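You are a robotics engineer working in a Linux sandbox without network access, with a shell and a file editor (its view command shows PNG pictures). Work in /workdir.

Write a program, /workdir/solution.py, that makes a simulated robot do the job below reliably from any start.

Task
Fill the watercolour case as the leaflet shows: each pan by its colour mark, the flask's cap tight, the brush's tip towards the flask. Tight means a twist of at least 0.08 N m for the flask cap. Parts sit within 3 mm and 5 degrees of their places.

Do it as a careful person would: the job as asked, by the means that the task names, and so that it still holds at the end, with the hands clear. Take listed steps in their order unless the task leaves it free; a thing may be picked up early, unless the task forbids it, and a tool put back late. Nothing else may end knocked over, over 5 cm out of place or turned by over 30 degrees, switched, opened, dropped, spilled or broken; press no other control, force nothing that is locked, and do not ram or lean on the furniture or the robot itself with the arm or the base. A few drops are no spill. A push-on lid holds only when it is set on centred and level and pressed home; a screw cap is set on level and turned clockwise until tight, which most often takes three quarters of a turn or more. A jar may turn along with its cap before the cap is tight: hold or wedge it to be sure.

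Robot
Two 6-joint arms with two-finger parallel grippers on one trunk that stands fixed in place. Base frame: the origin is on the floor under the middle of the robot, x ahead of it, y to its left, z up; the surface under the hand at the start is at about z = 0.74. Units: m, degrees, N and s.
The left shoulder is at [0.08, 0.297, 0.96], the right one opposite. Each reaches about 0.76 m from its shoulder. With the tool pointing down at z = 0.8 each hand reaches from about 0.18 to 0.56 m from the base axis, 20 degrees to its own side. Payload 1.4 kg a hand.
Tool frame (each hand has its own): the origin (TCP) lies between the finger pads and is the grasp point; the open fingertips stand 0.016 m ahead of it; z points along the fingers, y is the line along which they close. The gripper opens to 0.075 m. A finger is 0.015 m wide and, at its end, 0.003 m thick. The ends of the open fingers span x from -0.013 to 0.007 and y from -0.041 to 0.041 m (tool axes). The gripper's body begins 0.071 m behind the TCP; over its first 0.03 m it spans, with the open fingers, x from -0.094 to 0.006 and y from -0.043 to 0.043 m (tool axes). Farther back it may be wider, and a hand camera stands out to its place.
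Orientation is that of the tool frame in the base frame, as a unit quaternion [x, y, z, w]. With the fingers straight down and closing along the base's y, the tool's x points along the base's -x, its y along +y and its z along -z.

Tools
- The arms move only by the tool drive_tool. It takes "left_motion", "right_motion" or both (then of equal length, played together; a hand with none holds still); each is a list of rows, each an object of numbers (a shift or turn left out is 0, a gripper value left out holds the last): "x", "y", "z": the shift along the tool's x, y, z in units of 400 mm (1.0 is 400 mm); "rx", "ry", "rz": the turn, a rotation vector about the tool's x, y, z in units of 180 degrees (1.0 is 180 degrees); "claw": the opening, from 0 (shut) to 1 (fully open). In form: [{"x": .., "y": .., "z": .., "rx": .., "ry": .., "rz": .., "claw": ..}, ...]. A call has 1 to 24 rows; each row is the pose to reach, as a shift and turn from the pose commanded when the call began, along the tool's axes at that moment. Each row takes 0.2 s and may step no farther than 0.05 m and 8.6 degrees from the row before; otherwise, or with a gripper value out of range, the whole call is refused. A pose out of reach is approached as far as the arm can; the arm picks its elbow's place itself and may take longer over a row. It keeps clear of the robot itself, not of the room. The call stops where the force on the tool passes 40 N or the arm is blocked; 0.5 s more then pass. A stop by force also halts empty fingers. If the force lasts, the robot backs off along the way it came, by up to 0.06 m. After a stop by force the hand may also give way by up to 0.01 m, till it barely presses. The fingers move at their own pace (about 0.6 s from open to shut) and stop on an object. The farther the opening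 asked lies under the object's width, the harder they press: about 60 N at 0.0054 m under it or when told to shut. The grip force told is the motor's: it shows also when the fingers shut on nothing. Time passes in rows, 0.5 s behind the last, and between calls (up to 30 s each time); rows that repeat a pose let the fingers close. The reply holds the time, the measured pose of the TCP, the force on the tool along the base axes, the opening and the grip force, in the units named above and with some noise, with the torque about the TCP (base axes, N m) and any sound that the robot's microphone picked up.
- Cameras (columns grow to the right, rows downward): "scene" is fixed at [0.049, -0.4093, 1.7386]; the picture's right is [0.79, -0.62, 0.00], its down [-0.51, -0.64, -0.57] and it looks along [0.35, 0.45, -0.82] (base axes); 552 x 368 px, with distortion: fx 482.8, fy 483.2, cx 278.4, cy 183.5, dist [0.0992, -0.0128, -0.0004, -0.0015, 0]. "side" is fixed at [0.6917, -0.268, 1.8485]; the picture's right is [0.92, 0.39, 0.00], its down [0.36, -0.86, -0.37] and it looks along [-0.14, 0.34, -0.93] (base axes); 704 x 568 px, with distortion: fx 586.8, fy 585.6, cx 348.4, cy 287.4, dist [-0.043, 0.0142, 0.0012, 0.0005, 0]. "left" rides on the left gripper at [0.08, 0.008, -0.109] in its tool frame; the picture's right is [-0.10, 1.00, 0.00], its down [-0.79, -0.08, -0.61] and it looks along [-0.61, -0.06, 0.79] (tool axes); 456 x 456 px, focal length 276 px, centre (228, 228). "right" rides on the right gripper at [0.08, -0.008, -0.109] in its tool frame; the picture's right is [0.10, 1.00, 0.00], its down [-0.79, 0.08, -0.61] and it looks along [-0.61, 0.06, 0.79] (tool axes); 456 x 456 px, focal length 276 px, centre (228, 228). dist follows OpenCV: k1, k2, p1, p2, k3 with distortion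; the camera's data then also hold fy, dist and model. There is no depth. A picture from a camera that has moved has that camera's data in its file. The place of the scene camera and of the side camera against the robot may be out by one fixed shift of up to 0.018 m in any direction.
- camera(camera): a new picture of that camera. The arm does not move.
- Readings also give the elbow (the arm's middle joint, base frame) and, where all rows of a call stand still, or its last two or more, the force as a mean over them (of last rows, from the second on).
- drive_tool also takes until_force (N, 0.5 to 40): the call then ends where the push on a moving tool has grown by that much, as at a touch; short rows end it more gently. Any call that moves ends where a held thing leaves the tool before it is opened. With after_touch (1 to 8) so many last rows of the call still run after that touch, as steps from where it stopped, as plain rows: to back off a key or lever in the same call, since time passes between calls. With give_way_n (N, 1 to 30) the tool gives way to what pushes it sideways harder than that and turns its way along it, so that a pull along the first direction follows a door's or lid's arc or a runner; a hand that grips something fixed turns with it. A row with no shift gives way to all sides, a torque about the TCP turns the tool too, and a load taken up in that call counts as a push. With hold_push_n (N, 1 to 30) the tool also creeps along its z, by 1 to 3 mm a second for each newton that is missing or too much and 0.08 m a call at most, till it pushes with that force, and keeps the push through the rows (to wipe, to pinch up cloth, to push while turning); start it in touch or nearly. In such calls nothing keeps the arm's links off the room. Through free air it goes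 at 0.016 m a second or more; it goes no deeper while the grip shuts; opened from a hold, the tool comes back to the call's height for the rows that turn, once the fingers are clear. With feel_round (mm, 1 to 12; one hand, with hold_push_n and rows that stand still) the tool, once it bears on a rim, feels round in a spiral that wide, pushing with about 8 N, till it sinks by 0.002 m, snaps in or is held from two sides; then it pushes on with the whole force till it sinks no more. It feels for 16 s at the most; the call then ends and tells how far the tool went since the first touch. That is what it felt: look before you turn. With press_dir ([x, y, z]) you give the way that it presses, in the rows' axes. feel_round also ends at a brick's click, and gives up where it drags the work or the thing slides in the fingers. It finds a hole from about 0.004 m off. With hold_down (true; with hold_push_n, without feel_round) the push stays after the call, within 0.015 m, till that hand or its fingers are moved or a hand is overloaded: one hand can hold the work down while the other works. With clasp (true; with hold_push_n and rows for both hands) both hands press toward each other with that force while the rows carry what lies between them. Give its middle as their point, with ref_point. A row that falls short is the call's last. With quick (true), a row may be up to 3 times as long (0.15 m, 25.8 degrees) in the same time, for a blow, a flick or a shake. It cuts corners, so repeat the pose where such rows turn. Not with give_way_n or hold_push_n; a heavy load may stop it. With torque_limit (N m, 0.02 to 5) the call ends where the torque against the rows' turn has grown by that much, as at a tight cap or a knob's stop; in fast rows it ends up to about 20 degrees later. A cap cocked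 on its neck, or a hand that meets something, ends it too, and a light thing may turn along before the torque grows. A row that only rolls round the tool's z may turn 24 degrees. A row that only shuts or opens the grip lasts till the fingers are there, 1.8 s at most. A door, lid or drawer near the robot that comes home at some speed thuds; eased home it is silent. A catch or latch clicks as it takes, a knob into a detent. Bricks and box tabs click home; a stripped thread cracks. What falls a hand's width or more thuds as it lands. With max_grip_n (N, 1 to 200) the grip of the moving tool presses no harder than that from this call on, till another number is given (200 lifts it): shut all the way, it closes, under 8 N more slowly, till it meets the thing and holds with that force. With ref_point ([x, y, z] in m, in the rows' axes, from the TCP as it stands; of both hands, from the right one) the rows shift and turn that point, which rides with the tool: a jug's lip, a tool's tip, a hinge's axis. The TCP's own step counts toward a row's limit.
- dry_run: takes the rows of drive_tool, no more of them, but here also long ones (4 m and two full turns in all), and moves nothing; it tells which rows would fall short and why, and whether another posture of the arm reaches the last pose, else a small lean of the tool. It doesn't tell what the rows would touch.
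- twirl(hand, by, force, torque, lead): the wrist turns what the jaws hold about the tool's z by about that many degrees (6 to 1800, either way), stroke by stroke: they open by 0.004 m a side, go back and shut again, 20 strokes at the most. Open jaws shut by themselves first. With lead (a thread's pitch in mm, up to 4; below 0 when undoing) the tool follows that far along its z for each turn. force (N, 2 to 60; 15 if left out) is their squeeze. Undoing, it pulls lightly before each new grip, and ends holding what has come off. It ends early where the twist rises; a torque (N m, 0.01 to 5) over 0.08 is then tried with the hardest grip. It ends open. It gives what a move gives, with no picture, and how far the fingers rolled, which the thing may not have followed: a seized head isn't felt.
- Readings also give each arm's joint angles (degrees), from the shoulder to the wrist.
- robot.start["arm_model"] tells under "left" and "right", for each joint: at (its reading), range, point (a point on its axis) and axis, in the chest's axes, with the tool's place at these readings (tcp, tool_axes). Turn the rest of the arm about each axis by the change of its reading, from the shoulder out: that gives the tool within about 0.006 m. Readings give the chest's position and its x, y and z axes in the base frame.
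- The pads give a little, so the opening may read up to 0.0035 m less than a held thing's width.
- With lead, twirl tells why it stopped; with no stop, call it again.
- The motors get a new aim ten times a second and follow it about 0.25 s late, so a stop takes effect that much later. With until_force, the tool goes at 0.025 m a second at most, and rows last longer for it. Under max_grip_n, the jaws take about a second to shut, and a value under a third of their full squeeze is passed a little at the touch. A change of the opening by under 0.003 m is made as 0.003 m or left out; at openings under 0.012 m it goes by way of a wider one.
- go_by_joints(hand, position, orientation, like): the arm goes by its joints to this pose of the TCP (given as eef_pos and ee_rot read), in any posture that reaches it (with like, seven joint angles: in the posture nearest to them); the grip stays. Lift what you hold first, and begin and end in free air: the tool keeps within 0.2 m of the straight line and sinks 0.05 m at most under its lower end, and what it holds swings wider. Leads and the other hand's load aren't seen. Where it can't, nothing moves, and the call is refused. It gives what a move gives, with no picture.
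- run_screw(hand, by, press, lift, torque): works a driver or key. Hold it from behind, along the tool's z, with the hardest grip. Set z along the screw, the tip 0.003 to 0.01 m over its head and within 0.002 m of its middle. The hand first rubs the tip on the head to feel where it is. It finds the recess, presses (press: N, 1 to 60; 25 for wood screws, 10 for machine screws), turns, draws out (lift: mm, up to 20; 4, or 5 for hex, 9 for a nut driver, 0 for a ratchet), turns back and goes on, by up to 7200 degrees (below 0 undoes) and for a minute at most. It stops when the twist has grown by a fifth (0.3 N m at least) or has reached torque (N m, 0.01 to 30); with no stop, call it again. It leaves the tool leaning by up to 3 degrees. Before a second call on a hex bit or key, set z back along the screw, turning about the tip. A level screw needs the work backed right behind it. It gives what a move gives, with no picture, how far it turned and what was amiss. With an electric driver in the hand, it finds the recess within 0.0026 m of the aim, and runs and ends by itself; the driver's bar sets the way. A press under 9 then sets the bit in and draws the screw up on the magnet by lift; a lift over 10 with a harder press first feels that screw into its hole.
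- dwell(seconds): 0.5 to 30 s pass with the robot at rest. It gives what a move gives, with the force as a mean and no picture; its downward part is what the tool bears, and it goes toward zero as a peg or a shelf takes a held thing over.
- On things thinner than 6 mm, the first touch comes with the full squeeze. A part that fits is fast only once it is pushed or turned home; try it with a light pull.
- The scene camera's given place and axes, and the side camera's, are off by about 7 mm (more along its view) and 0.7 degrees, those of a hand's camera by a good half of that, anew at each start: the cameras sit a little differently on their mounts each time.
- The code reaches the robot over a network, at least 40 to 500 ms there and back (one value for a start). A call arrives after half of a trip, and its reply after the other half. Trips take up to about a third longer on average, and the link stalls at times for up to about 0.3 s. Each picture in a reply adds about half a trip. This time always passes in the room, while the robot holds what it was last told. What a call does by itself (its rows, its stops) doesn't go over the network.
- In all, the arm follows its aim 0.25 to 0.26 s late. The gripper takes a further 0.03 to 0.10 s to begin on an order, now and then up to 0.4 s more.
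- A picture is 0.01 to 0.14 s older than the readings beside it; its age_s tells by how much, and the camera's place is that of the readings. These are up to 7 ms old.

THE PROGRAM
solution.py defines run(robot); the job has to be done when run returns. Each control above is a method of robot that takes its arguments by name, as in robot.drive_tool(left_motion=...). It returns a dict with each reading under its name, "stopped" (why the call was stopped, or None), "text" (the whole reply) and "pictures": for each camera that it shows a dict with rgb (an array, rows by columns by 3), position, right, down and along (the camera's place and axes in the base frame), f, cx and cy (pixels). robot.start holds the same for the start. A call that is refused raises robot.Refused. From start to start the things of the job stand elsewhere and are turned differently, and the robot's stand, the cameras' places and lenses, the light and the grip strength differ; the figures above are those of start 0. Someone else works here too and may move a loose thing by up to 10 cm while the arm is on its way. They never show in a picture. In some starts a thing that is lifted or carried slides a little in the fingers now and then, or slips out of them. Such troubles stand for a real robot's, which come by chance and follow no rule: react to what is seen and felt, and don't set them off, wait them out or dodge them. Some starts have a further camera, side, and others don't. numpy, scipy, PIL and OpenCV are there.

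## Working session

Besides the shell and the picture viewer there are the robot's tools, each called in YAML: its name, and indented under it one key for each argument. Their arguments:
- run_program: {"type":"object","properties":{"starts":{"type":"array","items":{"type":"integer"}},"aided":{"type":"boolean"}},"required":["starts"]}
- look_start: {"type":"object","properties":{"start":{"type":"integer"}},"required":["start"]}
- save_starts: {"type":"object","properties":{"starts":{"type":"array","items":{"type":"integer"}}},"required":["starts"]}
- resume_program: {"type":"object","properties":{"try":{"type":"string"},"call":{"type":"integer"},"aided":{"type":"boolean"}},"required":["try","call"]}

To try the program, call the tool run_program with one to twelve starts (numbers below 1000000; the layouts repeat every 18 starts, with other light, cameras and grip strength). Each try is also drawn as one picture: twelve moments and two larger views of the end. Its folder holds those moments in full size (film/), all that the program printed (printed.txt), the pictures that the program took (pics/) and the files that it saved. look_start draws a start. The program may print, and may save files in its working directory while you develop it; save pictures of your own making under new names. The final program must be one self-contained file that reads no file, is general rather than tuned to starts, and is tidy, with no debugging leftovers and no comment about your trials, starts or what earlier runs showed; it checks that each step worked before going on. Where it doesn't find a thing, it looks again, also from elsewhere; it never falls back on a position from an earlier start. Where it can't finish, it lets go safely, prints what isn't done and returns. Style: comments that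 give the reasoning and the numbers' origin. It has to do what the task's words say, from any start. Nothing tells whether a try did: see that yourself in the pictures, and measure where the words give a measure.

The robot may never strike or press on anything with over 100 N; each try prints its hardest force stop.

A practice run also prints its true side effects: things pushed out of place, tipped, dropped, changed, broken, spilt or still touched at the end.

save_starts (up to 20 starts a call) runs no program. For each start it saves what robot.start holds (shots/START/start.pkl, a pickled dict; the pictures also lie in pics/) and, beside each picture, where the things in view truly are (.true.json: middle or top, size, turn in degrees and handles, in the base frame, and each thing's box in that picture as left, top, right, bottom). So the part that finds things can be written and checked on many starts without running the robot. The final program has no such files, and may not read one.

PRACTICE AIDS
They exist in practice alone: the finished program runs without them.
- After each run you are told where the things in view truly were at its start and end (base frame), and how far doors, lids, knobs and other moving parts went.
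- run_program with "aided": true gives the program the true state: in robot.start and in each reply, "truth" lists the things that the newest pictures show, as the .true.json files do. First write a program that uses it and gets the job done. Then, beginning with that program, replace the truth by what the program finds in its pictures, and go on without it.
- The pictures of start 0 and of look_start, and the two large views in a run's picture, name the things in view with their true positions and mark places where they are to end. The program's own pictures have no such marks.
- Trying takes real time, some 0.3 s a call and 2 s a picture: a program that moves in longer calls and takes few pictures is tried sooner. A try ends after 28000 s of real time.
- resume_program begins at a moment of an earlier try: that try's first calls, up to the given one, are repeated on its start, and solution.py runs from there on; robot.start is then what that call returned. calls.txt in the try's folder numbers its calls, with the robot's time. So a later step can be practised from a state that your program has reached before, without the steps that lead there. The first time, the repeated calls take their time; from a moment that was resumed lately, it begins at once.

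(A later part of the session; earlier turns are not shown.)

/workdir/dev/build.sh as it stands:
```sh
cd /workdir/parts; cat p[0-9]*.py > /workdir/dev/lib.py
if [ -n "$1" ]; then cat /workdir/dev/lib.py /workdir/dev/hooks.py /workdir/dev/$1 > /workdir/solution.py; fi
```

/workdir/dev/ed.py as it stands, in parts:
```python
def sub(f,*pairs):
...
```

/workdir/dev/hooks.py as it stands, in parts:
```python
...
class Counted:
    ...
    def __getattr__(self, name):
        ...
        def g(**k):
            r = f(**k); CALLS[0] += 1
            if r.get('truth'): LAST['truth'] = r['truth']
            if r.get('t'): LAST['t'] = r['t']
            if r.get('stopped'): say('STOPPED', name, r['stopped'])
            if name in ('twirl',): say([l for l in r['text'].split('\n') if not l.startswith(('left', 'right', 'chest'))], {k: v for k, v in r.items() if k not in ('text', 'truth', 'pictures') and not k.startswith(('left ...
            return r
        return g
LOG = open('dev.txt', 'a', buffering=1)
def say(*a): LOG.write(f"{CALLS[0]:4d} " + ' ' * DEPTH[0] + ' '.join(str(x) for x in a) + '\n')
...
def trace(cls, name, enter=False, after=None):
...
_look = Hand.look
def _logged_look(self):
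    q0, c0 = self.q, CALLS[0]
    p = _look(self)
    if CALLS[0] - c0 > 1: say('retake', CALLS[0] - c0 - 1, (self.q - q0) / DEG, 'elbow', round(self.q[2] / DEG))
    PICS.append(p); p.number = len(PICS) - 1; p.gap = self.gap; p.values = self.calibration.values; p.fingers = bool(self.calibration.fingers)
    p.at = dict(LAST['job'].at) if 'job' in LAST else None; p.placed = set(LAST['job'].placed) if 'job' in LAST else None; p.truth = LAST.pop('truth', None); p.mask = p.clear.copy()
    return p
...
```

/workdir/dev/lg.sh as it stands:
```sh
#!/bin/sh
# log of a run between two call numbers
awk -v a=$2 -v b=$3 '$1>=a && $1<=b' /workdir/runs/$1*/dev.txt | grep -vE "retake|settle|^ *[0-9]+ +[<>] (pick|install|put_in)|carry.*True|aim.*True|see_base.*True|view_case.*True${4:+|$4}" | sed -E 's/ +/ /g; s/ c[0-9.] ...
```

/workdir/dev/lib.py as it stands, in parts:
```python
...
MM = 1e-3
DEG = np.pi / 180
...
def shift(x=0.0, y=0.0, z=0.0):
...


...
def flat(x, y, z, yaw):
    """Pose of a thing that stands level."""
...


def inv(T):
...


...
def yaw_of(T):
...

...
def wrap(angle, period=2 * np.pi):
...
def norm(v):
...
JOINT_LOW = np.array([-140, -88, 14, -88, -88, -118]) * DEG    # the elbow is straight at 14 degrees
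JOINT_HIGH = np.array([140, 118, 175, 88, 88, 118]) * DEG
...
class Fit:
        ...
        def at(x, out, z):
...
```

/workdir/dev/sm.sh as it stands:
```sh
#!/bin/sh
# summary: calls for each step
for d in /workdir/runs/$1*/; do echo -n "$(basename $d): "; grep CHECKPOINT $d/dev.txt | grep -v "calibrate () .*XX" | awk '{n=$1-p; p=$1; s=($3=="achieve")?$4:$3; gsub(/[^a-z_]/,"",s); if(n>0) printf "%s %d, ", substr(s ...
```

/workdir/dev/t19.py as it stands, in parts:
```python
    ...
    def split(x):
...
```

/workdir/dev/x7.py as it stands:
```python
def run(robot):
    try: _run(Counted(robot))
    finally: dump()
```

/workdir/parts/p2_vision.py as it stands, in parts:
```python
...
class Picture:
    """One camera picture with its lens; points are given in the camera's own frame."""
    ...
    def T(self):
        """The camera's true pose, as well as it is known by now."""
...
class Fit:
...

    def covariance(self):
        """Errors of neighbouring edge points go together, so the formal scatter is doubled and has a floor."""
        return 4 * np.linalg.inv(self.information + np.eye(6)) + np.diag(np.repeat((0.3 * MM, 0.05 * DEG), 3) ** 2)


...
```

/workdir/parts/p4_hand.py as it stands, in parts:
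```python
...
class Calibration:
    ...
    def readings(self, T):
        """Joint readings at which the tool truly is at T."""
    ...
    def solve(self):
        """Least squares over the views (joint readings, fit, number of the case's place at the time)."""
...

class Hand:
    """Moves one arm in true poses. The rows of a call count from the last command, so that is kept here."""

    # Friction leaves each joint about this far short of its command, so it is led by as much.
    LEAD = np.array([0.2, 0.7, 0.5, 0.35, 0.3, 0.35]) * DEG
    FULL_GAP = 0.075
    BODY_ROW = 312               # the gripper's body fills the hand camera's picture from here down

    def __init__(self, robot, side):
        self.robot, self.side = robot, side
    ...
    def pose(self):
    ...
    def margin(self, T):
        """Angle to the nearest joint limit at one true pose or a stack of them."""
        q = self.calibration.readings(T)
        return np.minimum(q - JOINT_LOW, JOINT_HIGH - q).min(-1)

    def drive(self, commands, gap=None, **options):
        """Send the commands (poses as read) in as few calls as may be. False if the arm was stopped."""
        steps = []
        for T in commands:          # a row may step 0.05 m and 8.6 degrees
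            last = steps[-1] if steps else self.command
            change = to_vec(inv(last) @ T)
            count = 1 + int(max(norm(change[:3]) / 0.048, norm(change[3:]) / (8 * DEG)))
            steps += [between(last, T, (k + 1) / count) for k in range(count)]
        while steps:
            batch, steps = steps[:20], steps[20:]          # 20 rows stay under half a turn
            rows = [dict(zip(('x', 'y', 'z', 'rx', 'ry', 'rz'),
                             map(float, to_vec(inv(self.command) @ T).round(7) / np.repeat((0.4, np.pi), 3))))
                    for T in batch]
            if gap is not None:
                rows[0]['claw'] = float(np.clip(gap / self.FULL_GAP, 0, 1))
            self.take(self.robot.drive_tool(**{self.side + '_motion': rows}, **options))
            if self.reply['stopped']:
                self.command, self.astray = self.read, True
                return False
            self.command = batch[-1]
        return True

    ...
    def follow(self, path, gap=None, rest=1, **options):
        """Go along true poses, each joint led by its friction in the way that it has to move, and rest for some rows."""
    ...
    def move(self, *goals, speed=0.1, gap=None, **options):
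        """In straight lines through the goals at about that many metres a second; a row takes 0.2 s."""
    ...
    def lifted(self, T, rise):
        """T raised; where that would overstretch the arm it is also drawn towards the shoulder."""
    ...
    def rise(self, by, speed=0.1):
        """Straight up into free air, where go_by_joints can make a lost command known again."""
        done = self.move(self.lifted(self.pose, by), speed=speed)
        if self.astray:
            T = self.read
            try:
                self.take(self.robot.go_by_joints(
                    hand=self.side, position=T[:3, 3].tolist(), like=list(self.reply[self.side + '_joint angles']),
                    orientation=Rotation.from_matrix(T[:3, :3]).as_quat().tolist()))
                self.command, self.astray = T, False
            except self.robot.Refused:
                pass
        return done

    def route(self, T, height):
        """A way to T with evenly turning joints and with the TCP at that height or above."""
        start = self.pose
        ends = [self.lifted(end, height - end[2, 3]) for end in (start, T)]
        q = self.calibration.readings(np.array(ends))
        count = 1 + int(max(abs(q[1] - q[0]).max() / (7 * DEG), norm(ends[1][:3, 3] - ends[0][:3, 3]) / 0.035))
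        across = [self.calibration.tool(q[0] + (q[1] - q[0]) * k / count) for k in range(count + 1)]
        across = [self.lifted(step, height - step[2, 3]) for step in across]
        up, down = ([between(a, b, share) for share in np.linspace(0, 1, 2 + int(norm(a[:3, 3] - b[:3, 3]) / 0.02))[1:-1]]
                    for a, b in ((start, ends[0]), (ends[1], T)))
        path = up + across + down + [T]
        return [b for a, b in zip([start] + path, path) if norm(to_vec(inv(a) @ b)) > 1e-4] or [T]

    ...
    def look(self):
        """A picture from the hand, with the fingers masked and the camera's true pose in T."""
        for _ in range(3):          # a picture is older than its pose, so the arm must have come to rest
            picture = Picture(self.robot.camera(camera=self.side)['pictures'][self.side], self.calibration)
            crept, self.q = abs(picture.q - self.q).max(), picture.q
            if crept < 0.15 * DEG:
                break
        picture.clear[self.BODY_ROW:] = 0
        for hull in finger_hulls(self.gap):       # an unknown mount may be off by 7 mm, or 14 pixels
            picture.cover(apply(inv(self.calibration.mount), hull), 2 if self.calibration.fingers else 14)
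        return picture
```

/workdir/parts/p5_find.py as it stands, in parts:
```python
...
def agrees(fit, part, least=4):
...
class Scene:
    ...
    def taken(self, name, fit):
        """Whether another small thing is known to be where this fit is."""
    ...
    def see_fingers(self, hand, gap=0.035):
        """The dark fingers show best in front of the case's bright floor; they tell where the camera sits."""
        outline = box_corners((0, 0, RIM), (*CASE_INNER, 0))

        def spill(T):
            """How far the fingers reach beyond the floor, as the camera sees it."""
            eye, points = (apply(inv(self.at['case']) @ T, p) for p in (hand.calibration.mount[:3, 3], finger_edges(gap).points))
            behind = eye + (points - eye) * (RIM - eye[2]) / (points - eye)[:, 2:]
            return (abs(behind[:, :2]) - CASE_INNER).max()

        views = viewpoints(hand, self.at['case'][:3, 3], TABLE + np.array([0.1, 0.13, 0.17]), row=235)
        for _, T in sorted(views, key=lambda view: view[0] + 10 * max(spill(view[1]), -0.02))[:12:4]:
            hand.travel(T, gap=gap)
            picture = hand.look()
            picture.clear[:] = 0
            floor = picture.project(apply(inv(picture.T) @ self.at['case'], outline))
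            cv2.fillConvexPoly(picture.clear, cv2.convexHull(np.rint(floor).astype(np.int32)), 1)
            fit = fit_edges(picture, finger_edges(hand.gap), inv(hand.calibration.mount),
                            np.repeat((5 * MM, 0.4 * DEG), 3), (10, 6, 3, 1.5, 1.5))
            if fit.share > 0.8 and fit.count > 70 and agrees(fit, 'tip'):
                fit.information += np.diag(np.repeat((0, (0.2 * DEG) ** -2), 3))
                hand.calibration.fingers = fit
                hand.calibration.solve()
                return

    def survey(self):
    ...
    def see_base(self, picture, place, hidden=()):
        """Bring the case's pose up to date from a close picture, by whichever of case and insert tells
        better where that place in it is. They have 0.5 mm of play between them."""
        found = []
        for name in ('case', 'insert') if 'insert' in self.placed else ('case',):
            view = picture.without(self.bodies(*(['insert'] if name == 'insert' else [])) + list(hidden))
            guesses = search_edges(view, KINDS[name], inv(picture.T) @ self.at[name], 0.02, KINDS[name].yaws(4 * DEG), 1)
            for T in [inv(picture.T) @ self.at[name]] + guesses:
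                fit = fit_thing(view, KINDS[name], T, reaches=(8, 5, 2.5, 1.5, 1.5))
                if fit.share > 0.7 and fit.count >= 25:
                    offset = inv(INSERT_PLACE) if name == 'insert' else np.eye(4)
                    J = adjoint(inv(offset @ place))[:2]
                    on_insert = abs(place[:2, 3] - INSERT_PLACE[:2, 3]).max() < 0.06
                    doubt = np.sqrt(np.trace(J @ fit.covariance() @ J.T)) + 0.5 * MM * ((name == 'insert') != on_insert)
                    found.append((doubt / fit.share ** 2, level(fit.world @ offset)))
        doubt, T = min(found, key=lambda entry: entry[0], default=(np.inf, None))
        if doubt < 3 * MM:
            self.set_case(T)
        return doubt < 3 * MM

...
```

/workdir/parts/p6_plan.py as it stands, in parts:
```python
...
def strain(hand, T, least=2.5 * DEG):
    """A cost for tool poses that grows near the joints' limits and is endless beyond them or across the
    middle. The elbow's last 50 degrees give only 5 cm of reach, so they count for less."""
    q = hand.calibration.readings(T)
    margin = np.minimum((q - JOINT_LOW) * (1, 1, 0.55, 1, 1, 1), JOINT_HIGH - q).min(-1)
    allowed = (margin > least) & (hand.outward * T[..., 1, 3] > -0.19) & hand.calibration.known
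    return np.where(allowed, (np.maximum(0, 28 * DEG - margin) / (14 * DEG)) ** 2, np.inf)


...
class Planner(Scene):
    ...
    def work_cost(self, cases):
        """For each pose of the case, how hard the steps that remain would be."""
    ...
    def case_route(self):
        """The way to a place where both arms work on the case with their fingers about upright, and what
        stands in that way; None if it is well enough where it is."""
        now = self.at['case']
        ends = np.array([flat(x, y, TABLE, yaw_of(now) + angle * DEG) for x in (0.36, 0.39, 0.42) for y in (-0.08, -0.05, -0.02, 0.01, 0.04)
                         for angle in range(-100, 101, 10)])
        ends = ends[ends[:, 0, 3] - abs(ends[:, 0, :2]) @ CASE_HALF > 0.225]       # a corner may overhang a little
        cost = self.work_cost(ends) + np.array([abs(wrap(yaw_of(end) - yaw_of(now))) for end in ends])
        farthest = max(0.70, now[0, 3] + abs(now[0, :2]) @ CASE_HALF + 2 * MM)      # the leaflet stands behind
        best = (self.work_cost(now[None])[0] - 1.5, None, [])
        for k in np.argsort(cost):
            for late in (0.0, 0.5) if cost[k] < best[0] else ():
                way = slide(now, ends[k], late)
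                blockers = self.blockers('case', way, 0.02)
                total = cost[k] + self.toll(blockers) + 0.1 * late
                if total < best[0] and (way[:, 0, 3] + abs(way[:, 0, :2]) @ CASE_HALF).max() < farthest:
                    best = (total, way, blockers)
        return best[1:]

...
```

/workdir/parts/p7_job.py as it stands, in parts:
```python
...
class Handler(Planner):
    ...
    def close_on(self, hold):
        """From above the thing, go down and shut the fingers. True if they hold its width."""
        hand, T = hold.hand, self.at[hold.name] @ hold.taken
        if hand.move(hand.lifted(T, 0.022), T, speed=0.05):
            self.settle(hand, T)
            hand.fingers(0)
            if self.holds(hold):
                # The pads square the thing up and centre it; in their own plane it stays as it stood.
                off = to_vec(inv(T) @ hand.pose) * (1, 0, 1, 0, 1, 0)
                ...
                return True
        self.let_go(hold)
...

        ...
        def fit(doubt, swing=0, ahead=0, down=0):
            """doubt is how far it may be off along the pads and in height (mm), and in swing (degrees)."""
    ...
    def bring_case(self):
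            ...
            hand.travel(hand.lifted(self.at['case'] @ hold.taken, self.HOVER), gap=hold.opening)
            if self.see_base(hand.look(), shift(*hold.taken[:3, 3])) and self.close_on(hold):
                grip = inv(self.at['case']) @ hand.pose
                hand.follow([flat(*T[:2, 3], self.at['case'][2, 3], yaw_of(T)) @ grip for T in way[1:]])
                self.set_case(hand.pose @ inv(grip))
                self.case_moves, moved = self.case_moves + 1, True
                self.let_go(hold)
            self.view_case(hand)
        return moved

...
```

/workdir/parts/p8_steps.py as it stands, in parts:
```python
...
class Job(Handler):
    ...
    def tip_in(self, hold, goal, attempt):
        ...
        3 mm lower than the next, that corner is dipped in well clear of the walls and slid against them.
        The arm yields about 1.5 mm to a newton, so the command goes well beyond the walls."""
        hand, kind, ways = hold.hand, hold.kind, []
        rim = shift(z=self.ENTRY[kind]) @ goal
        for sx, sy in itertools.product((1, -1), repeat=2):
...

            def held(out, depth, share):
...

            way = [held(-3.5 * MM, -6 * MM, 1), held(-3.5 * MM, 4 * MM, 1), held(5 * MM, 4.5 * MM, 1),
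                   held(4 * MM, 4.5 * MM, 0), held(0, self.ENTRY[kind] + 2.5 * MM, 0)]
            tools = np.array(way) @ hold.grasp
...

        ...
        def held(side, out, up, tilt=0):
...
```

```bash
cd /workdir/dev && cat > e1.py <<'EOF'
from ed import *
sub('p4_hand.py',
'''class Hand:
    """Moves one arm''',
'''def into_trunk(T):
    """How far the hand's camera is too near the trunk at these poses. The robot keeps it ahead of
    x = 0.186 m below the shoulders; the rest is for the error of the readings."""
    camera = T[..., :3, :3] @ (0.08, 0, -0.109) + T[..., :3, 3]
    return np.maximum(0.2 - camera[..., 0], 0) * (camera[..., 2] < 1.02)


class Hand:
    """Moves one arm''',
'''        return np.minimum(q - JOINT_LOW, JOINT_HIGH - q).min(-1)
''',
'''        return np.where(into_trunk(T) > 0, -1.0, np.minimum(q - JOINT_LOW, JOINT_HIGH - q).min(-1))
''',
'''False if the arm was stopped."""''',
'''False if the arm was stopped or
        fell short; the robot then counts on from a pose that it doesn't tell."""''',
'''            if self.reply['stopped']:
''',
'''            short = 'out of reach' in self.reply['text'] or norm(self.read[:3, 3] - batch[-1][:3, 3]) > 0.035
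            if self.reply['stopped'] or short:
''',
'''        across = [self.lifted(step, height - step[2, 3]) for step in across]
''',
'''        across = [self.lifted(step, height - step[2, 3]) for step in across]
        across = [shift(into_trunk(step)) @ step for step in across]
''',
'''        if self.astray:
            self.rise(0.03)
        return self.follow(self.route(T, height), gap, 4)
''',
'''        """To T and to rest, as a picture is older than its pose. A nearly straight arm needs 2 s for that."""
        rest = 10 if self.calibration.readings(T)[2] < 40 * DEG else 3
        for higher in (0, 0.04):
            if self.astray:
                self.rise(0.03)
            if self.follow(self.route(T, height + higher), gap, rest):
                return True
        return False
''',
'''        for _ in range(3):          # a picture is older than its pose, so the arm must have come to rest
            picture = Picture(self.robot.camera(camera=self.side)['pictures'][self.side], self.calibration)
            crept, self.q = abs(picture.q - self.q).max(), picture.q
            if crept < 0.15 * DEG:
                break
''',
'''        picture = Picture(self.robot.camera(camera=self.side)['pictures'][self.side], self.calibration)
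''')
sub('p6_plan.py',
'''endless beyond them or across the
    middle. The elbow's last 50 degrees give only 5 cm of reach, so they count for less."""''',
'''endless beyond them, at the trunk
    or across the middle. The elbow's last 50 degrees give only 5 cm of reach, so they count for less."""''',
'''(hand.outward * T[..., 1, 3] > -0.19) & hand.calibration.known''',
'''(hand.outward * T[..., 1, 3] > -0.19) & (into_trunk(T) == 0) & hand.calibration.known''',
'''        cost = self.work_cost(ends) + np.array([abs(wrap(yaw_of(end) - yaw_of(now))) for end in ends])
''',
'''        turns = np.array([abs(wrap(yaw_of(end) - yaw_of(now))) for end in ends])
        slight = (turns < 5 * DEG) & (norm(ends[:, :2, 3] - now[:2, 3]) < 0.02)       # within a drag's own error
        cost = np.where(slight, np.inf, self.work_cost(ends) + turns)
''')
sub('p2_vision.py',
'''    def covariance(self):
        """Errors of neighbouring edge points go together, so the formal scatter is doubled and has a floor."""
        return 4 * np.linalg.inv(self.information + np.eye(6)) + np.diag(np.repeat((0.3 * MM, 0.05 * DEG), 3) ** 2)
''',
'''    def covariance(self, beforehand=(2.0,) * 6):
        """Errors of neighbouring edge points go together, so the formal scatter is doubled and has a floor."""
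        return (np.linalg.inv(self.information / 4 + np.diag(np.power(beforehand, -2)))
                + np.diag(np.repeat((0.3 * MM, 0.05 * DEG), 3) ** 2))
''')
sub('p5_find.py',
'''                    doubt = np.sqrt(np.trace(J @ fit.covariance() @ J.T)) + 0.5''',
'''                    scatter = fit.covariance((1.0, 1.0, 1.5 * MM, 0.5 * DEG, 0.5 * DEG, 1.0))
                    doubt = np.sqrt(np.trace(J @ scatter @ J.T)) + 0.5''',
'''            if fit.share > 0.8 and fit.count > 70 and agrees(fit, 'tip'):
                fit.information += np.diag(np.repeat((0, (0.2 * DEG) ** -2), 3))
                hand.calibration.fingers = fit
                hand.calibration.solve()
                return
''',
'''            if fit.share > 0.8 and fit.count > 70:
                fit.information += np.diag(np.repeat((0, (0.2 * DEG) ** -2), 3))
                hand.calibration.fingers = fit
                hand.calibration.solve()
                if agrees(fit, 'tip'):
                    return
''')
sub('p7_job.py',
'''        if hand.move(hand.lifted(T, 0.022), T, speed=0.05):
''',
'''        if norm(hand.pose[:3, 3] - T[:3, 3]) < 0.1 and hand.move(hand.lifted(T, 0.022), T, speed=0.05):
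''',
'''            if self.see_base(hand.look(), shift(*hold.taken[:3, 3])) and self.close_on(hold):
                grip = inv(self.at['case']) @ hand.pose
                hand.follow([flat(*T[:2, 3], self.at['case'][2, 3], yaw_of(T)) @ grip for T in way[1:]])
                self.set_case''',
'''            self.see_base(hand.look(), shift(*hold.taken[:3, 3]))
            if self.close_on(hold):
                grip = inv(self.at['case']) @ hand.pose
                path = [flat(*T[:2, 3], self.at['case'][2, 3], yaw_of(T)) @ grip for T in way[1:]]
                if hand.follow(path):          # the soft arm trails under the load; that is made up for, then eased
                    hand.drive([shift(*path[-1][:2, 3] - hand.pose[:2, 3]) @ hand.command] * 2)
                    hand.follow([hand.pose])
                self.set_case''')
sub('../dev/hooks.py',
'''    q0, c0 = self.q, CALLS[0]
    p = _look(self)
    if CALLS[0] - c0 > 1: say('retake', CALLS[0] - c0 - 1, (self.q - q0) / DEG, 'elbow', round(self.q[2] / DEG))
''', '''    p = _look(self)
''',
'''            if r.get('stopped'): say('STOPPED', name, r['stopped'])
''','''            if r.get('stopped'): say('STOPPED', name, r['stopped'])
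            if 'out of reach' in r.get('text', ''): say('SHORT', [l for l in r['text'].split('\\n') if 'out of reach' in l])
''')
EOF
cat ed.py; python3 e1.py; cd ..; sh dev/sm.sh 032; grep -h "tip_in" runs/03[12]*/dev.txt | grep -v flask | sed -E 's/.*\) ([0-9]) = (True|False) \[ *([-0-9.]+) +([-0-9.]+) +([-0-9.]+).*/\1 \2 \5/' | sort -k3 -n | awk '{printf "%s/%s/%s ", $1, substr($2,1,1), $3}'
```

```text
def sub(f,*pairs):
    f=f if f.startswith('/') else '/workdir/parts/'+f
    s=open(f).read()
    for a,b in zip(pairs[::2],pairs[1::2]):
        assert a in s,(f,a); s=s.replace(a,b)
    open(f,'w').write(s)
def cut(f,a,b,new):
    f=f if f.startswith('/') else '/workdir/parts/'+f
    s=open(f).read(); i=s.index(a); j=s.index(b,i) if b else len(s)
    open(f,'w').write(s[:i]+new+s[j:])
032_start112: calibr 105, bring_ 132, calibr 34, insert 54, yellow 67, orange 28, red 21, purple 24, blue 24, green 66, brown 60, black 26, flask 82, cap 144, brush 24, 
032_start113: calibr 94, bring_ 10, insert 39, yellow 22, orange 14, red 25, purple 21, blue 20, green 20, brown 22, black 23, flask 21, cap 72, brush 18, 
032_start114: calibr 99, bring_ 46, calibr 32, insert 43, yellow 20, orange 22, red 65, purple 21, blue 67, green 18, brown 26, black 23, flask 23, cap 85, brush 20, 
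032_start115: calibr 96, bring_ 14, calibr 33, insert 46, yellow 35, orange 25, red 23, purple 26, blue 26, green 23, brown 19, black 23, flask 25, cap 75, brush 19, 
032_start116: calibr 93, insert 82, yellow 16, orange 21, red 23, purple 18, blue 21, green 21, brown 19, black 44, flask 17, cap 84, brush 21, 
032_start117: calibr 99, bring_ 92, insert 56, yellow 22, orange 26, red 234, purple 33, blue 90, green 27, brown 21, black 23, flask 25, cap 81, brush 20, 
0/T/-1.4 0/T/-0.9 0/T/-0.5 0/T/-0.2 0/T/-0.2 0/T/-0.2 0/T/-0.2 0/T/-0.1 0/T/-0.1 0/T/-0.1 0/T/-0.1 0/T/0. 0/T/0. 0/T/0.1 0/T/0.1 0/T/0.2 1/T/0.2 0/T/0.3 0/T/0.3 0/T/0.3 0/T/0.3 0/T/0.4 0/T/0.5 0/T/0.5 0/T/0.6 0/T/0.6 0/T/0.6 0/T/0.6 0/T/0.7 0/T/0.7 1/T/0.7 0/T/0.8 0/T/0.8 0/T/0.8 0/T/0.8 0/T/0.9 0/T/0.9 0/T/0.9 0/T/0.9 0/T/0.9 0/T/1. 0/T/1. 0/T/1.1 0/T/1.1 0/T/1.1 0/T/1.1 0/T/1.2 0/T/1.2 0/T/1.2 0/T/1.2 0/T/1.3 0/T/1.3 0/T/1.3 0/T/1.4 1/T/1.4 0/T/1.5 0/T/1.5 0/T/1.5 0/T/1.6 0/T/1.6 0/T/1.6 0/T/1.7 3/T/1.7 0/T/1.8 0/T/1.8 0/T/1.8 0/T/1.8 0/T/1.9 0/T/1.9 0/T/2.1 0/T/2.1 0/T/2.2 0/T/2.3 0/T/2.4 0/T/2.4 0/T/2.7 1/T/2.8 0/T/2.9 0/T/2.9 1/T/3.3 1/T/3.6 0/T/3.9 0/F/4.2 1/T/4.4 0/F/4.7 0/F/4.7 0/F/5.1 0/F/5.5 0/F/6. 3/F/6. 0/F/6.6 2/F/6.8 0/F/6.9 0/F/6.9 1/F/7. 0/F/7.2 0/F/7.5 1/F/7.9 2/F/8. 0/F/8.1 2/F/12.4 1/F/12.5 3/F/12.9 
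```

```bash
cd /workdir; grep -n "CHECKPOINT" runs/032_start114/dev.txt | cut -c1-80 | sed -n 6,10p; sh dev/lg.sh 032_start114 262 330; echo; sh dev/lg.sh 032_start116 93 176
```

```text
139: 240 CHECKPOINT achieve ('yellow',) t=426.6 cpu=44
162: 262 CHECKPOINT achieve ('orange',) t=464.9 cpu=44
229: 327 CHECKPOINT achieve ('red',) t=583.1 cpu=47
253: 348 CHECKPOINT achieve ('purple',) t=627.8 cpu=48
321: 415 CHECKPOINT achieve ('blue',) t=732.1 cpu=50
 262 sits p67 orange = True fit68/1.00 [ 0.5 0.4 0.2 0.4 -0.1 0.3] true(427,0,12,-178,t0)
 262 < achieve = True 
 262 CHECKPOINT achieve ('orange',) t=464.9 cpu=44
 262 > achieve red
 265 see p68 red 20.0m 209.4m = True (462.0,476.8,-0.2,-83.1)true(462,476,0,97,t0)
 269 close_on <red left w21 l0 g20.1> = True 
 271 see_held <red left w21 l0 g20.1> p69 = True [ 0. -0.9 2. 1. -0. 0.1]
 276 see_held <red left w21 l0 g20.1> p70 = True [-0. 0. 0. -0. -0. 0.]
 279 tip_in <red left w21 l0 g20.1> (391.9,-1.3,11.8,-177.7) 0 = False [-2.9 0.3 4.7 0.5 0.5 0.3]
 282 see_held <red left w21 l0 g20.1> p71 = True [-0. 0. 0. -0. -0. 0.]
 285 tip_in <red left w21 l0 g20.1> (391.7,-2.4,12.7,-177.4) 1 = True [ 3.3 4. 3.3 0.3 0.2 -0.5]
 289 sits p72 red = False fit25/0.37 [-1.1 1.2 0.3 -0.2 -0.2 0. ] true(384,-5,18,2,t0)
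 292 sits p73 red = False fit36/0.53 [ 1.1 -0.8 -0.3 0.2 0.1 0.2] true(384,-5,18,2,t0)
 295 sits p74 red = False fit23/0.35 [-1.8 0.6 0.1 -0.1 -0.3 -0.1] true(384,-5,18,2,t0)
 301 see_askew p76 red 15.0m 261.8m = False (391.7,-2.4,12.7,-177.4)t0true(384,-5,18,2,t0)
 301 > search red
 306 see_askew p77 red 120.0m 3141.6m = True (385.7,-4.6,15.4,-177.0)t3true(384,-5,18,2,t0)
 306 < search = True 
 312 see_askew p78 red 15.0m 261.8m = True (384.1,-5.4,18.3,-177.7)t1true(384,-5,18,2,t0)
 314 close_on <red left w21 l0 g20.1> = True 
 316 see_held <red left w21 l0 g20.1> p79 = True [ 0. 0. -0.3 -0.1 0.2 -0.3]
 320 see_held <red left w21 l0 g20.1> p80 = True [ 0. 0. -0. -0. 0. -0.]
 323 tip_in <red left w21 l0 g20.1> (392.6,-0.8,12.0,-177.6) 0 = True [-1.3 1.8 1.6 0.5 0.5 0.3]
 327 sits p81 red = True fit68/1.00 [0.5 0.3 0.1 0.2 0. 0. ] true(391,-1,12,3,t0)
 327 < achieve = True 
 327 CHECKPOINT achieve ('red',) t=583.1 cpu=47
 327 > achieve purple

 93 left True 7 off [-0.1 0.5 -0.2 -3.7 0.6 0.3] mount [ 1.6 4.5 4.2 -0.4 0.3 -0.2] base [-15.5 1.1 0.9 0.2 -0.7] rms [2.9 3.6 4.7 0.8 0.5 0
 93 right True 7 off [ 0. 0.2 0.4 -0.5 -0. 0.4] mount [ 2. 0.9 -2.1 0.1 -0.2 0.4] base [ 0.3 0.9 1.1 -0.2 -0.3] rms [0.7 0.3 0.2 0.1 0.1 0.1
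 93 calibrate = None None
 93 CHECKPOINT calibrate () t=145.7 cpu=17
 93 survey = None {'case': '(471.2,-151.3,0.0,-86.4)', 'insert': '(694.4,159.8,0.5,-179.0)', 'flask': '(518.2,-326.3,-0.5,34.8)', 'cap': '(4
 93 CHECKPOINT survey () t=145.7 cpu=38
 93 > bring_case
 93 case_route = [None,[]] 
 93 < bring_case = False 
 93 CHECKPOINT bring_case () t=145.7 cpu=39
 93 > achieve insert
 93 > set_aside insert
 93 < set_aside = False 
 93 > pull_insert
 97 see p32 insert 25.0m 209.4m = True (695.8,161.1,0.8,-179.2)true(691,159,0,-179,t0)
 100 > search insert
 103 see p33 insert 160.0m 3141.6m = True (672.4,169.7,-0.0,179.0)true(670,169,0,179,t0)
 103 < search = True 
 103 < pull_insert = True 
 103 > set_aside insert
 103 > set_aside red []
 107 see p34 red 20.0m 209.4m = True (299.0,89.0,-1.2,-12.2)true(300,88,0,168,t0)
 112 close_on <red left w21 l0 g19.9> = True 
 114 see_held <red left w21 l0 g19.9> p35 = True [-0. 0.7 -0.1 0.1 -0. 0. ]
 118 see_held <red left w21 l0 g19.9> p36 = True [ 0. 0. -0. -0. -0. -0.]
 121 < set_aside = True 
 125 see p37 insert 20.0m 209.4m = True (674.7,170.1,1.3,179.1)true(670,169,0,179,t0)
 127 close_on <insert left w24 l40 g23.2> = True 
 129 see_held <insert left w24 l40 g23.2> p38 = True [ 0.6 -0.2 0.4 0.3 -0.3 -0.1]
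 133 see_held <insert left w24 l40 g23.2> p39 = True [ 0. 0. -0. 0. 0. -0.]
 136 < set_aside = True 
 141 see p40 insert 20.0m 209.4m = False (369.4,161.7,0.0,-149.8)true(281,166,0,-148,t0)
 141 see p40 insert 130.0m 3141.6m = True (281.2,168.8,1.8,-148.3)true(281,166,0,-148,t0)
 143 see p41 insert 20.0m 209.4m = True (279.8,169.0,1.8,-148.1)true(281,166,0,-148,t0)
 145 close_on <insert right w24 l15 g23.2> = True 
 146 see_held <insert right w24 l15 g23.2> p42 = True [ 0.2 0. 0.6 0.5 -0.2 -0.1]
 148 STOPPED drive_tool stopped in row 10 (right hand): the held thing left the tool; the commanded pose is now the measured one
 148 carry <insert right w24 l15 g0.0> (487.2,-120.3,42.0,-86.4) = False 
 148 > put_back <insert right w24 l15 g0.0>
 150 > search insert
 154 see_askew p43 insert 120.0m 3141.6m = True (368.3,76.9,8.3,-125.6)t10true(366,78,0,-126,t10)
 154 < search = True 
 154 < put_back = None 
 160 see_askew p45 insert 15.0m 261.8m = True (367.3,78.6,9.6,-125.6)t10true(366,78,0,-126,t10)
 162 close_on <insert right w8 l5 g7.2> = True 
 163 see_held <insert right w8 l5 g7.2> p46 = True [-0.1 0.4 0.3 0. -0.1 -0. ]
 166 see_held <insert right w8 l5 g7.2> p47 = True [ 0. 0. -0. -0. 0. -0.]
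 171 lower <insert right w8 l5 g7.2> (488.0,-119.2,12.6,-86.7) 0 = True [-0.2 -0.7 -1.5 -0. -0.1 -0.1]
 175 sits p48 insert = True fit419/0.99 [ 0.1 -0.3 -0.5 -0. 0.1 -0.2] true(487,-120,12,-87,t0)
 175 < achieve = True 
 175 CHECKPOINT achieve ('insert',) t=308.9 cpu=46
 175 > achieve yellow
```

```bash
cd /workdir/dev && cat > e1.py <<'EOF'
from ed import *
sub('p8_steps.py',
'''        The arm yields about 1.5 mm to a newton, so the command goes well beyond the walls."""
        hand, kind, ways = hold.hand, hold.kind, []
''',
'''        The arm yields about 1.5 mm to a newton, so the command goes well beyond the walls, and deeper after a miss."""
        hand, kind, ways, dip = hold.hand, hold.kind, [], (5.5 if attempt else 4) * MM
''',
'''held(-3.5 * MM, 4 * MM, 1), held(5 * MM, 4.5 * MM, 1),
                   held(4 * MM, 4.5 * MM, 0), held(0, self.ENTRY[kind] + 2.5 * MM, 0)]''',
'''held(-3.5 * MM, dip, 1), held(5 * MM, dip + 0.5 * MM, 1),
                   held(4 * MM, dip + 0.5 * MM, 0), held(0, self.ENTRY[kind] + 2.5 * MM, 0)]''')
EOF
python3 e1.py; cd ..; grep -n "CHECKPOINT" runs/032_start117/dev.txt | cut -c1-80 | sed -n 7,11p; sh dev/lg.sh 032_start117 563 655; sh dev/build.sh x7.py; python3 -c "import ast;ast.parse(open('/workdir/solution.py').read())"
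```

```text
309: 529 CHECKPOINT achieve ('red',) t=774.4 cpu=58
338: 562 CHECKPOINT achieve ('purple',) t=822.5 cpu=58
406: 652 CHECKPOINT achieve ('blue',) t=978.4 cpu=61
431: 679 CHECKPOINT achieve ('green',) t=1021.4 cpu=62
454: 700 CHECKPOINT achieve ('brown',) t=1056.8 cpu=62
 567 see p142 blue 20.0m 209.4m = True (402.8,278.1,0.4,-16.1)true(404,281,0,-16,t0)
 572 close_on <blue left w21 l0 g19.9> = True 
 574 see_held <blue left w21 l0 g19.9> p143 = True [ 0. -1.4 -0.2 -0.3 0.1 -0.2]
 577 see_held <blue left w21 l0 g19.9> p144 = True [ 0. 0. -0.2 -0.5 -0.1 0.1]
 583 tip_in <blue left w21 l0 g19.9> (325.7,61.6,11.2,-62.4) 0 = False [-0.3 0.5 5.5 -0.2 -0.3 0.1]
 585 see_held <blue left w21 l0 g19.9> p145 = True [ 0. 2.2 -5.6 -1.5 0. -0. ]
 591 tip_in <blue left w21 l0 g19.9> (325.2,62.3,11.5,-62.5) 1 = False [-0.8 2.2 12.5 0. 0.2 -0.3]
 593 see_held <blue left w21 l0 g19.9> p146 = True [ 0. 0. 0. 0. 0. -0.]
 599 tip_in <blue left w21 l0 g19.9> (325.0,61.4,11.9,-62.2) 2 = False [ 2.7 -1.7 12.4 -1.9 -1.1 0. ]
 601 see_held <blue left w21 l0 g19.9> p147 = True [ 0. 0. -0. 0. 0. -0.]
 607 tip_in <blue left w21 l0 g19.9> (325.3,62.1,11.6,-62.3) 3 = False [-3.9 -2.8 12.9 -1.3 0.2 -0.4]
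 608 > put_back <blue left w21 l0 g19.9>
 612 see_held <blue left w21 l0 g19.9> p148 = True [ 0. -2.3 5.6 2. -0.1 0.1]
 615 < put_back = None 
 625 see p150 blue 20.0m 209.4m = True (290.8,160.6,0.1,179.4)true(290,161,0,-180,t0)
 630 close_on <blue left w21 l0 g19.9> = True 
 632 see_held <blue left w21 l0 g19.9> p151 = True [ 0. 0.3 0.1 0.1 -0. 0. ]
 636 see_held <blue left w21 l0 g19.9> p152 = True [-0. -0. 0. -0. 0. -0.]
 642 tip_in <blue left w21 l0 g19.9> (326.2,63.1,11.0,-62.0) 0 = False [-2. -1.1 6.9 -0.9 -0. -0.3]
 644 see_held <blue left w21 l0 g19.9> p153 = True [ 0. 0. 0. -0. 0. -0.]
 649 tip_in <blue left w21 l0 g19.9> (326.4,62.0,11.6,-62.8) 1 = True [-0.4 0.7 0.2 -0.2 0. -0.2]
 652 sits p154 blue = True fit67/0.99 [ 0.3 0.5 -0.4 -0.2 0. -1.1] true(327,62,12,-63,t0)
 652 < achieve = True 
 652 CHECKPOINT achieve ('blue',) t=978.4 cpu=61
 652 > achieve green
```

run_program:
  starts: [118,119,120,121,122,123]
  aided: true

```text
start 118: the program ran to its end; ended at 848 s after 417 calls; force stops 0; side effects: none; picture: runs/037_start118/film.png
truly, at the start (base frame, m): watercolour case middle [0.533, -0.101, 0.752], turned -19.0 degrees; pan insert middle [0.599, 0.159, 0.751], turned -108.0 degrees; paint pan middle [0.344, -0.226, 0.747], turned -67.0 degrees; paint pan middle [0.459, 0.122, 0.747], turned -81.0 degrees; paint pan middle [0.323, 0.244, 0.747], turned -74.0 degrees; paint pan middle [0.382, -0.287, 0.747], turned 57.0 degrees; paint pan middle [0.404, 0.092, 0.747], turned -146.0 degrees; paint pan middle [0.441, -0.281, 0.747], turned 32.0 degrees; paint pan middle [0.417, -0.349, 0.747], turned -140.0 degrees; paint pan middle [0.245, 0.094, 0.747], turned 97.0 degrees; water flask middle [0.519, -0.294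, 0.764], turned -100.0 degrees; wash brush middle [0.595, -0.346, 0.757], turned -113.0 degrees; flask cap middle [0.492, -0.398, 0.747], turned -79.0 degrees; brush rest middle [0.598, -0.339, 0.748], turned -113.0 degrees
truly, at the end (base frame, m): watercolour case middle [0.4, -0.086, 0.752], turned -49.0 degrees; pan insert middle [0.394, -0.051, 0.763], turned -50.0 degrees; paint pan middle [0.379, 0.006, 0.759], turned -49.0 degrees; paint pan middle [0.402, -0.021, 0.759], turned -49.0 degrees; paint pan middle [0.425, -0.049, 0.759], turned -49.0 degrees; paint pan middle [0.448, -0.076, 0.759], turned 130.0 degrees; paint pan middle [0.34, -0.026, 0.759], turned 130.0 degrees; paint pan middle [0.364, -0.054, 0.759], turned 130.0 degrees; paint pan middle [0.387, -0.081, 0.759], turned 130.0 degrees; paint pan middle [0.41, -0.108, 0.759], turned -50.0 degrees; water flask middle [0.48, -0.133, 0.776], turned 129.0 degrees; wash brush middle [0.346, -0.111, 0.764], turned -49.0 degrees; flask cap middle [0.48, -0.133, 0.797], turned 170.0 degrees
The case is filled.

start 119: the program ran to its end; ended at 842 s after 426 calls; force stops 0; side effects: none; picture: runs/037_start119/film.png
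truly, at the start (base frame, m): watercolour case middle [0.601, -0.021, 0.752], turned 147.0 degrees; pan insert middle [0.626, 0.294, 0.751], turned -105.0 degrees; paint pan middle [0.506, -0.268, 0.747], turned 163.0 degrees; paint pan middle [0.411, 0.108, 0.747], turned 59.0 degrees; paint pan middle [0.482, 0.32, 0.747], turned -1.0 degrees; paint pan middle [0.499, -0.389, 0.747], turned -30.0 degrees; paint pan middle [0.49, 0.167, 0.747], turned -59.0 degrees; paint pan middle [0.628, -0.213, 0.747], turned -78.0 degrees; paint pan middle [0.331, -0.203, 0.747], turned -7.0 degrees; paint pan middle [0.333, 0.141, 0.747], turned 118.0 degrees; water flask middle [0.569, -0.264, 0.764], turned 34.0 degrees; wash brush middle [0.668, -0.31, 0.757], turned -126.0 degrees; flask cap middle [0.543, -0.334, 0.747], turned 8.0 degrees
truly, at the end (base frame, m): watercolour case middle [0.362, -0.018, 0.752], turned 178.0 degrees; pan insert middle [0.391, -0.037, 0.763], turned 178.0 degrees; paint pan middle [0.444, -0.064, 0.759], turned 178.0 degrees; paint pan middle [0.408, -0.062, 0.759], turned -2.0 degrees; paint pan middle [0.372, -0.061, 0.759], turned 178.0 degrees; paint pan middle [0.337, -0.06, 0.759], turned -2.0 degrees; paint pan middle [0.446, -0.014, 0.759], turned 178.0 degrees; paint pan middle [0.41, -0.012, 0.759], turned -2.0 degrees; paint pan middle [0.374, -0.011, 0.759], turned -3.0 degrees; paint pan middle [0.338, -0.01, 0.759], turned -3.0 degrees; water flask middle [0.273, -0.044, 0.776], turned 87.0 degrees; wash brush middle [0.38, 0.04, 0.764], turned 178.0 degrees; flask cap middle [0.273, -0.044, 0.797], turned 6.0 degrees
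The case is filled.

start 120: the program ran to its end; ended at 940 s after 441 calls; force stops 0; side effects: none; picture: runs/037_start120/film.png
truly, at the start (base frame, m): watercolour case middle [0.528, 0.024, 0.752], turned 6.0 degrees; pan insert middle [0.592, 0.222, 0.751], turned 0.0 degrees; paint pan middle [0.541, -0.201, 0.747], turned -59.0 degrees; paint pan middle [0.484, 0.366, 0.747], turned -102.0 degrees; paint pan middle [0.33, 0.382, 0.747], turned -53.0 degrees; paint pan middle [0.441, -0.316, 0.747], turned 160.0 degrees; paint pan middle [0.432, 0.153, 0.747], turned 125.0 degrees; paint pan middle [0.362, -0.142, 0.747], turned -146.0 degrees; paint pan middle [0.412, -0.207, 0.747], turned 110.0 degrees; paint pan middle [0.363, 0.297, 0.747], turned 29.0 degrees; water flask middle [0.493, -0.115, 0.764], turned -83.0 degrees; wash brush middle [0.615, -0.193, 0.757], turned -63.0 degrees; flask cap middle [0.562, -0.307, 0.747], turned -80.0 degrees
truly, at the end (base frame, m): watercolour case middle [0.356, -0.012, 0.752], turned -62.0 degrees; pan insert middle [0.358, 0.023, 0.763], turned -62.0 degrees; paint pan middle [0.355, 0.083, 0.759], turned -62.0 degrees; paint pan middle [0.372, 0.051, 0.759], turned -62.0 degrees; paint pan middle [0.389, 0.019, 0.759], turned -62.0 degrees; paint pan middle [0.405, -0.013, 0.759], turned 118.0 degrees; paint pan middle [0.311, 0.059, 0.759], turned 118.0 degrees; paint pan middle [0.328, 0.027, 0.759], turned 118.0 degrees; paint pan middle [0.344, -0.004, 0.759], turned 118.0 degrees; paint pan middle [0.361, -0.036, 0.759], turned 118.0 degrees; water flask middle [0.425, -0.075, 0.776], turned 27.0 degrees; wash brush middle [0.298, -0.026, 0.764], turned -62.0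 degrees; flask cap middle [0.425, -0.075, 0.797], turned 128.0 degrees
The case is filled.

start 121: the program ran to its end; ended at 906 s after 451 calls; force stops 0; side effects: none; picture: runs/037_start121/film.png
truly, at the start (base frame, m): watercolour case middle [0.59, -0.098, 0.752], turned 178.0 degrees; pan insert middle [0.639, 0.163, 0.751], turned -85.0 degrees; paint pan middle [0.275, -0.239, 0.747], turned 90.0 degrees; paint pan middle [0.529, 0.045, 0.747], turned -1.0 degrees; paint pan middle [0.301, 0.192, 0.747], turned 30.0 degrees; paint pan middle [0.314, -0.335, 0.747], turned 30.0 degrees; paint pan middle [0.349, -0.028, 0.747], turned -135.0 degrees; paint pan middle [0.537, -0.31, 0.747], turned 51.0 degrees; paint pan middle [0.429, -0.339, 0.747], turned -90.0 degrees; paint pan middle [0.479, 0.249, 0.747], turned 41.0 degrees; water flask middle [0.597, -0.28, 0.764], turned 146.0 degrees; wash brush middle [0.699, -0.281, 0.757], turned -75.0 degrees; flask cap middle [0.441, -0.26, 0.747], turned 115.0 degrees
truly, at the end (base frame, m): watercolour case middle [0.367, -0.082, 0.752], turned 172.0 degrees; pan insert middle [0.394, -0.103, 0.763], turned 172.0 degrees; paint pan middle [0.444, -0.135, 0.759], turned 172.0 degrees; paint pan middle [0.408, -0.131, 0.759], turned -7.0 degrees; paint pan middle [0.373, -0.126, 0.759], turned -8.0 degrees; paint pan middle [0.337, -0.121, 0.759], turned 172.0 degrees; paint pan middle [0.451, -0.086, 0.759], turned -8.0 degrees; paint pan middle [0.416, -0.081, 0.759], turned 172.0 degrees; paint pan middle [0.38, -0.076, 0.759], turned -8.0 degrees; paint pan middle [0.344, -0.071, 0.759], turned -8.0 degrees; water flask middle [0.276, -0.099, 0.776], turned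 -99.0 degrees; wash brush middle [0.391, -0.027, 0.764], turned 172.0 degrees; flask cap middle [0.276, -0.099, 0.797], turned -129.0 degrees
The case is filled.

start 122: the program ran to its end; ended at 930 s after 495 calls; force stops 0; side effects: none; picture: runs/037_start122/film.png
truly, at the start (base frame, m): watercolour case middle [0.562, 0.071, 0.752], turned -89.0 degrees; pan insert middle [0.568, 0.425, 0.751], turned -153.0 degrees; paint pan middle [0.447, -0.172, 0.747], turned -77.0 degrees; paint pan middle [0.312, 0.17, 0.747], turned -47.0 degrees; paint pan middle [0.397, 0.34, 0.747], turned 180.0 degrees; paint pan middle [0.582, -0.37, 0.747], turned -93.0 degrees; paint pan middle [0.274, 0.104, 0.747], turned -109.0 degrees; paint pan middle [0.373, -0.033, 0.747], turned -75.0 degrees; paint pan middle [0.448, -0.333, 0.747], turned -43.0 degrees; paint pan middle [0.521, 0.255, 0.747], turned 132.0 degrees; water flask middle [0.514, -0.112, 0.764], turned 125.0 degrees; wash brush middle [0.626, -0.192, 0.757], turned -111.0 degrees; flask cap middle [0.393, -0.139, 0.747], turned -54.0 degrees
truly, at the end (base frame, m): watercolour case middle [0.364, 0.042, 0.752], turned -88.0 degrees; pan insert middle [0.381, 0.073, 0.763], turned -88.0 degrees; paint pan middle [0.404, 0.128, 0.759], turned -88.0 degrees; paint pan middle [0.405, 0.092, 0.759], turned 92.0 degrees; paint pan middle [0.407, 0.056, 0.759], turned 92.0 degrees; paint pan middle [0.407, 0.02, 0.759], turned -88.0 degrees; paint pan middle [0.353, 0.126, 0.759], turned -88.0 degrees; paint pan middle [0.355, 0.09, 0.759], turned 92.0 degrees; paint pan middle [0.356, 0.055, 0.759], turned 92.0 degrees; paint pan middle [0.357, 0.018, 0.759],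 turned 92.0 degrees; water flask middle [0.397, -0.045, 0.776], turned -179.0 degrees; wash brush middle [0.305, 0.057, 0.764], turned -88.0 degrees; flask cap middle [0.397, -0.045, 0.797], turned -166.0 degrees
The case is filled.

start 123: the program ran to its end; ended at 1909 s after 942 calls; force stops 0; side effects: none; picture: runs/037_start123/film.png
truly, at the start (base frame, m): watercolour case middle [0.546, 0.076, 0.752], turned -171.0 degrees; pan insert middle [0.602, 0.377, 0.751], turned -89.0 degrees; paint pan middle [0.323, -0.195, 0.747], turned 37.0 degrees; paint pan middle [0.308, 0.122, 0.747], turned 122.0 degrees; paint pan middle [0.316, 0.313, 0.747], turned 31.0 degrees; paint pan middle [0.548, -0.364, 0.747], turned -152.0 degrees; paint pan middle [0.254, 0.064, 0.747], turned 118.0 degrees; paint pan middle [0.333, -0.049, 0.747], turned -171.0 degrees; paint pan middle [0.362, -0.141, 0.747], turned 104.0 degrees; paint pan middle [0.463, 0.285, 0.747], turned 113.0 degrees; water flask middle [0.475, -0.087, 0.764], turned -93.0 degrees; wash brush middle [0.611, -0.117, 0.757], turned -122.0 degrees; flask cap middle [0.429, -0.261, 0.747], turned -82.0 degrees
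truly, at the end (base frame, m): watercolour case middle [0.426, 0.045, 0.752], turned -139.0 degrees; pan insert middle [0.365, 0.239, 0.751], turned -150.0 degrees; paint pan middle [0.515, 0.069, 0.759], turned 41.0 degrees; paint pan middle [0.49, 0.044, 0.759], turned 41.0 degrees; paint pan middle [0.467, 0.017, 0.759], turned 40.0 degrees; paint pan middle [0.44, -0.007, 0.759], turned -140.0 degrees; paint pan middle [0.497, 0.097, 0.759], turned 41.0 degrees; paint pan middle [0.469, 0.074, 0.759], turned -140.0 degrees; paint pan middle [0.438, 0.048, 0.759], turned -138.0 degrees; paint pan middle [0.409, 0.023, 0.759], turned 42.0 degrees; water flask middle [0.379, -0.035, 0.776], turned -51.0 degrees; wash brush middle [0.402, 0.1, 0.764], turned -139.0 degrees; flask cap middle [0.379, -0.035, 0.797], turned 78.0 degrees
Not done: insert, yellow, orange, red, purple, blue, green, brown, black
```

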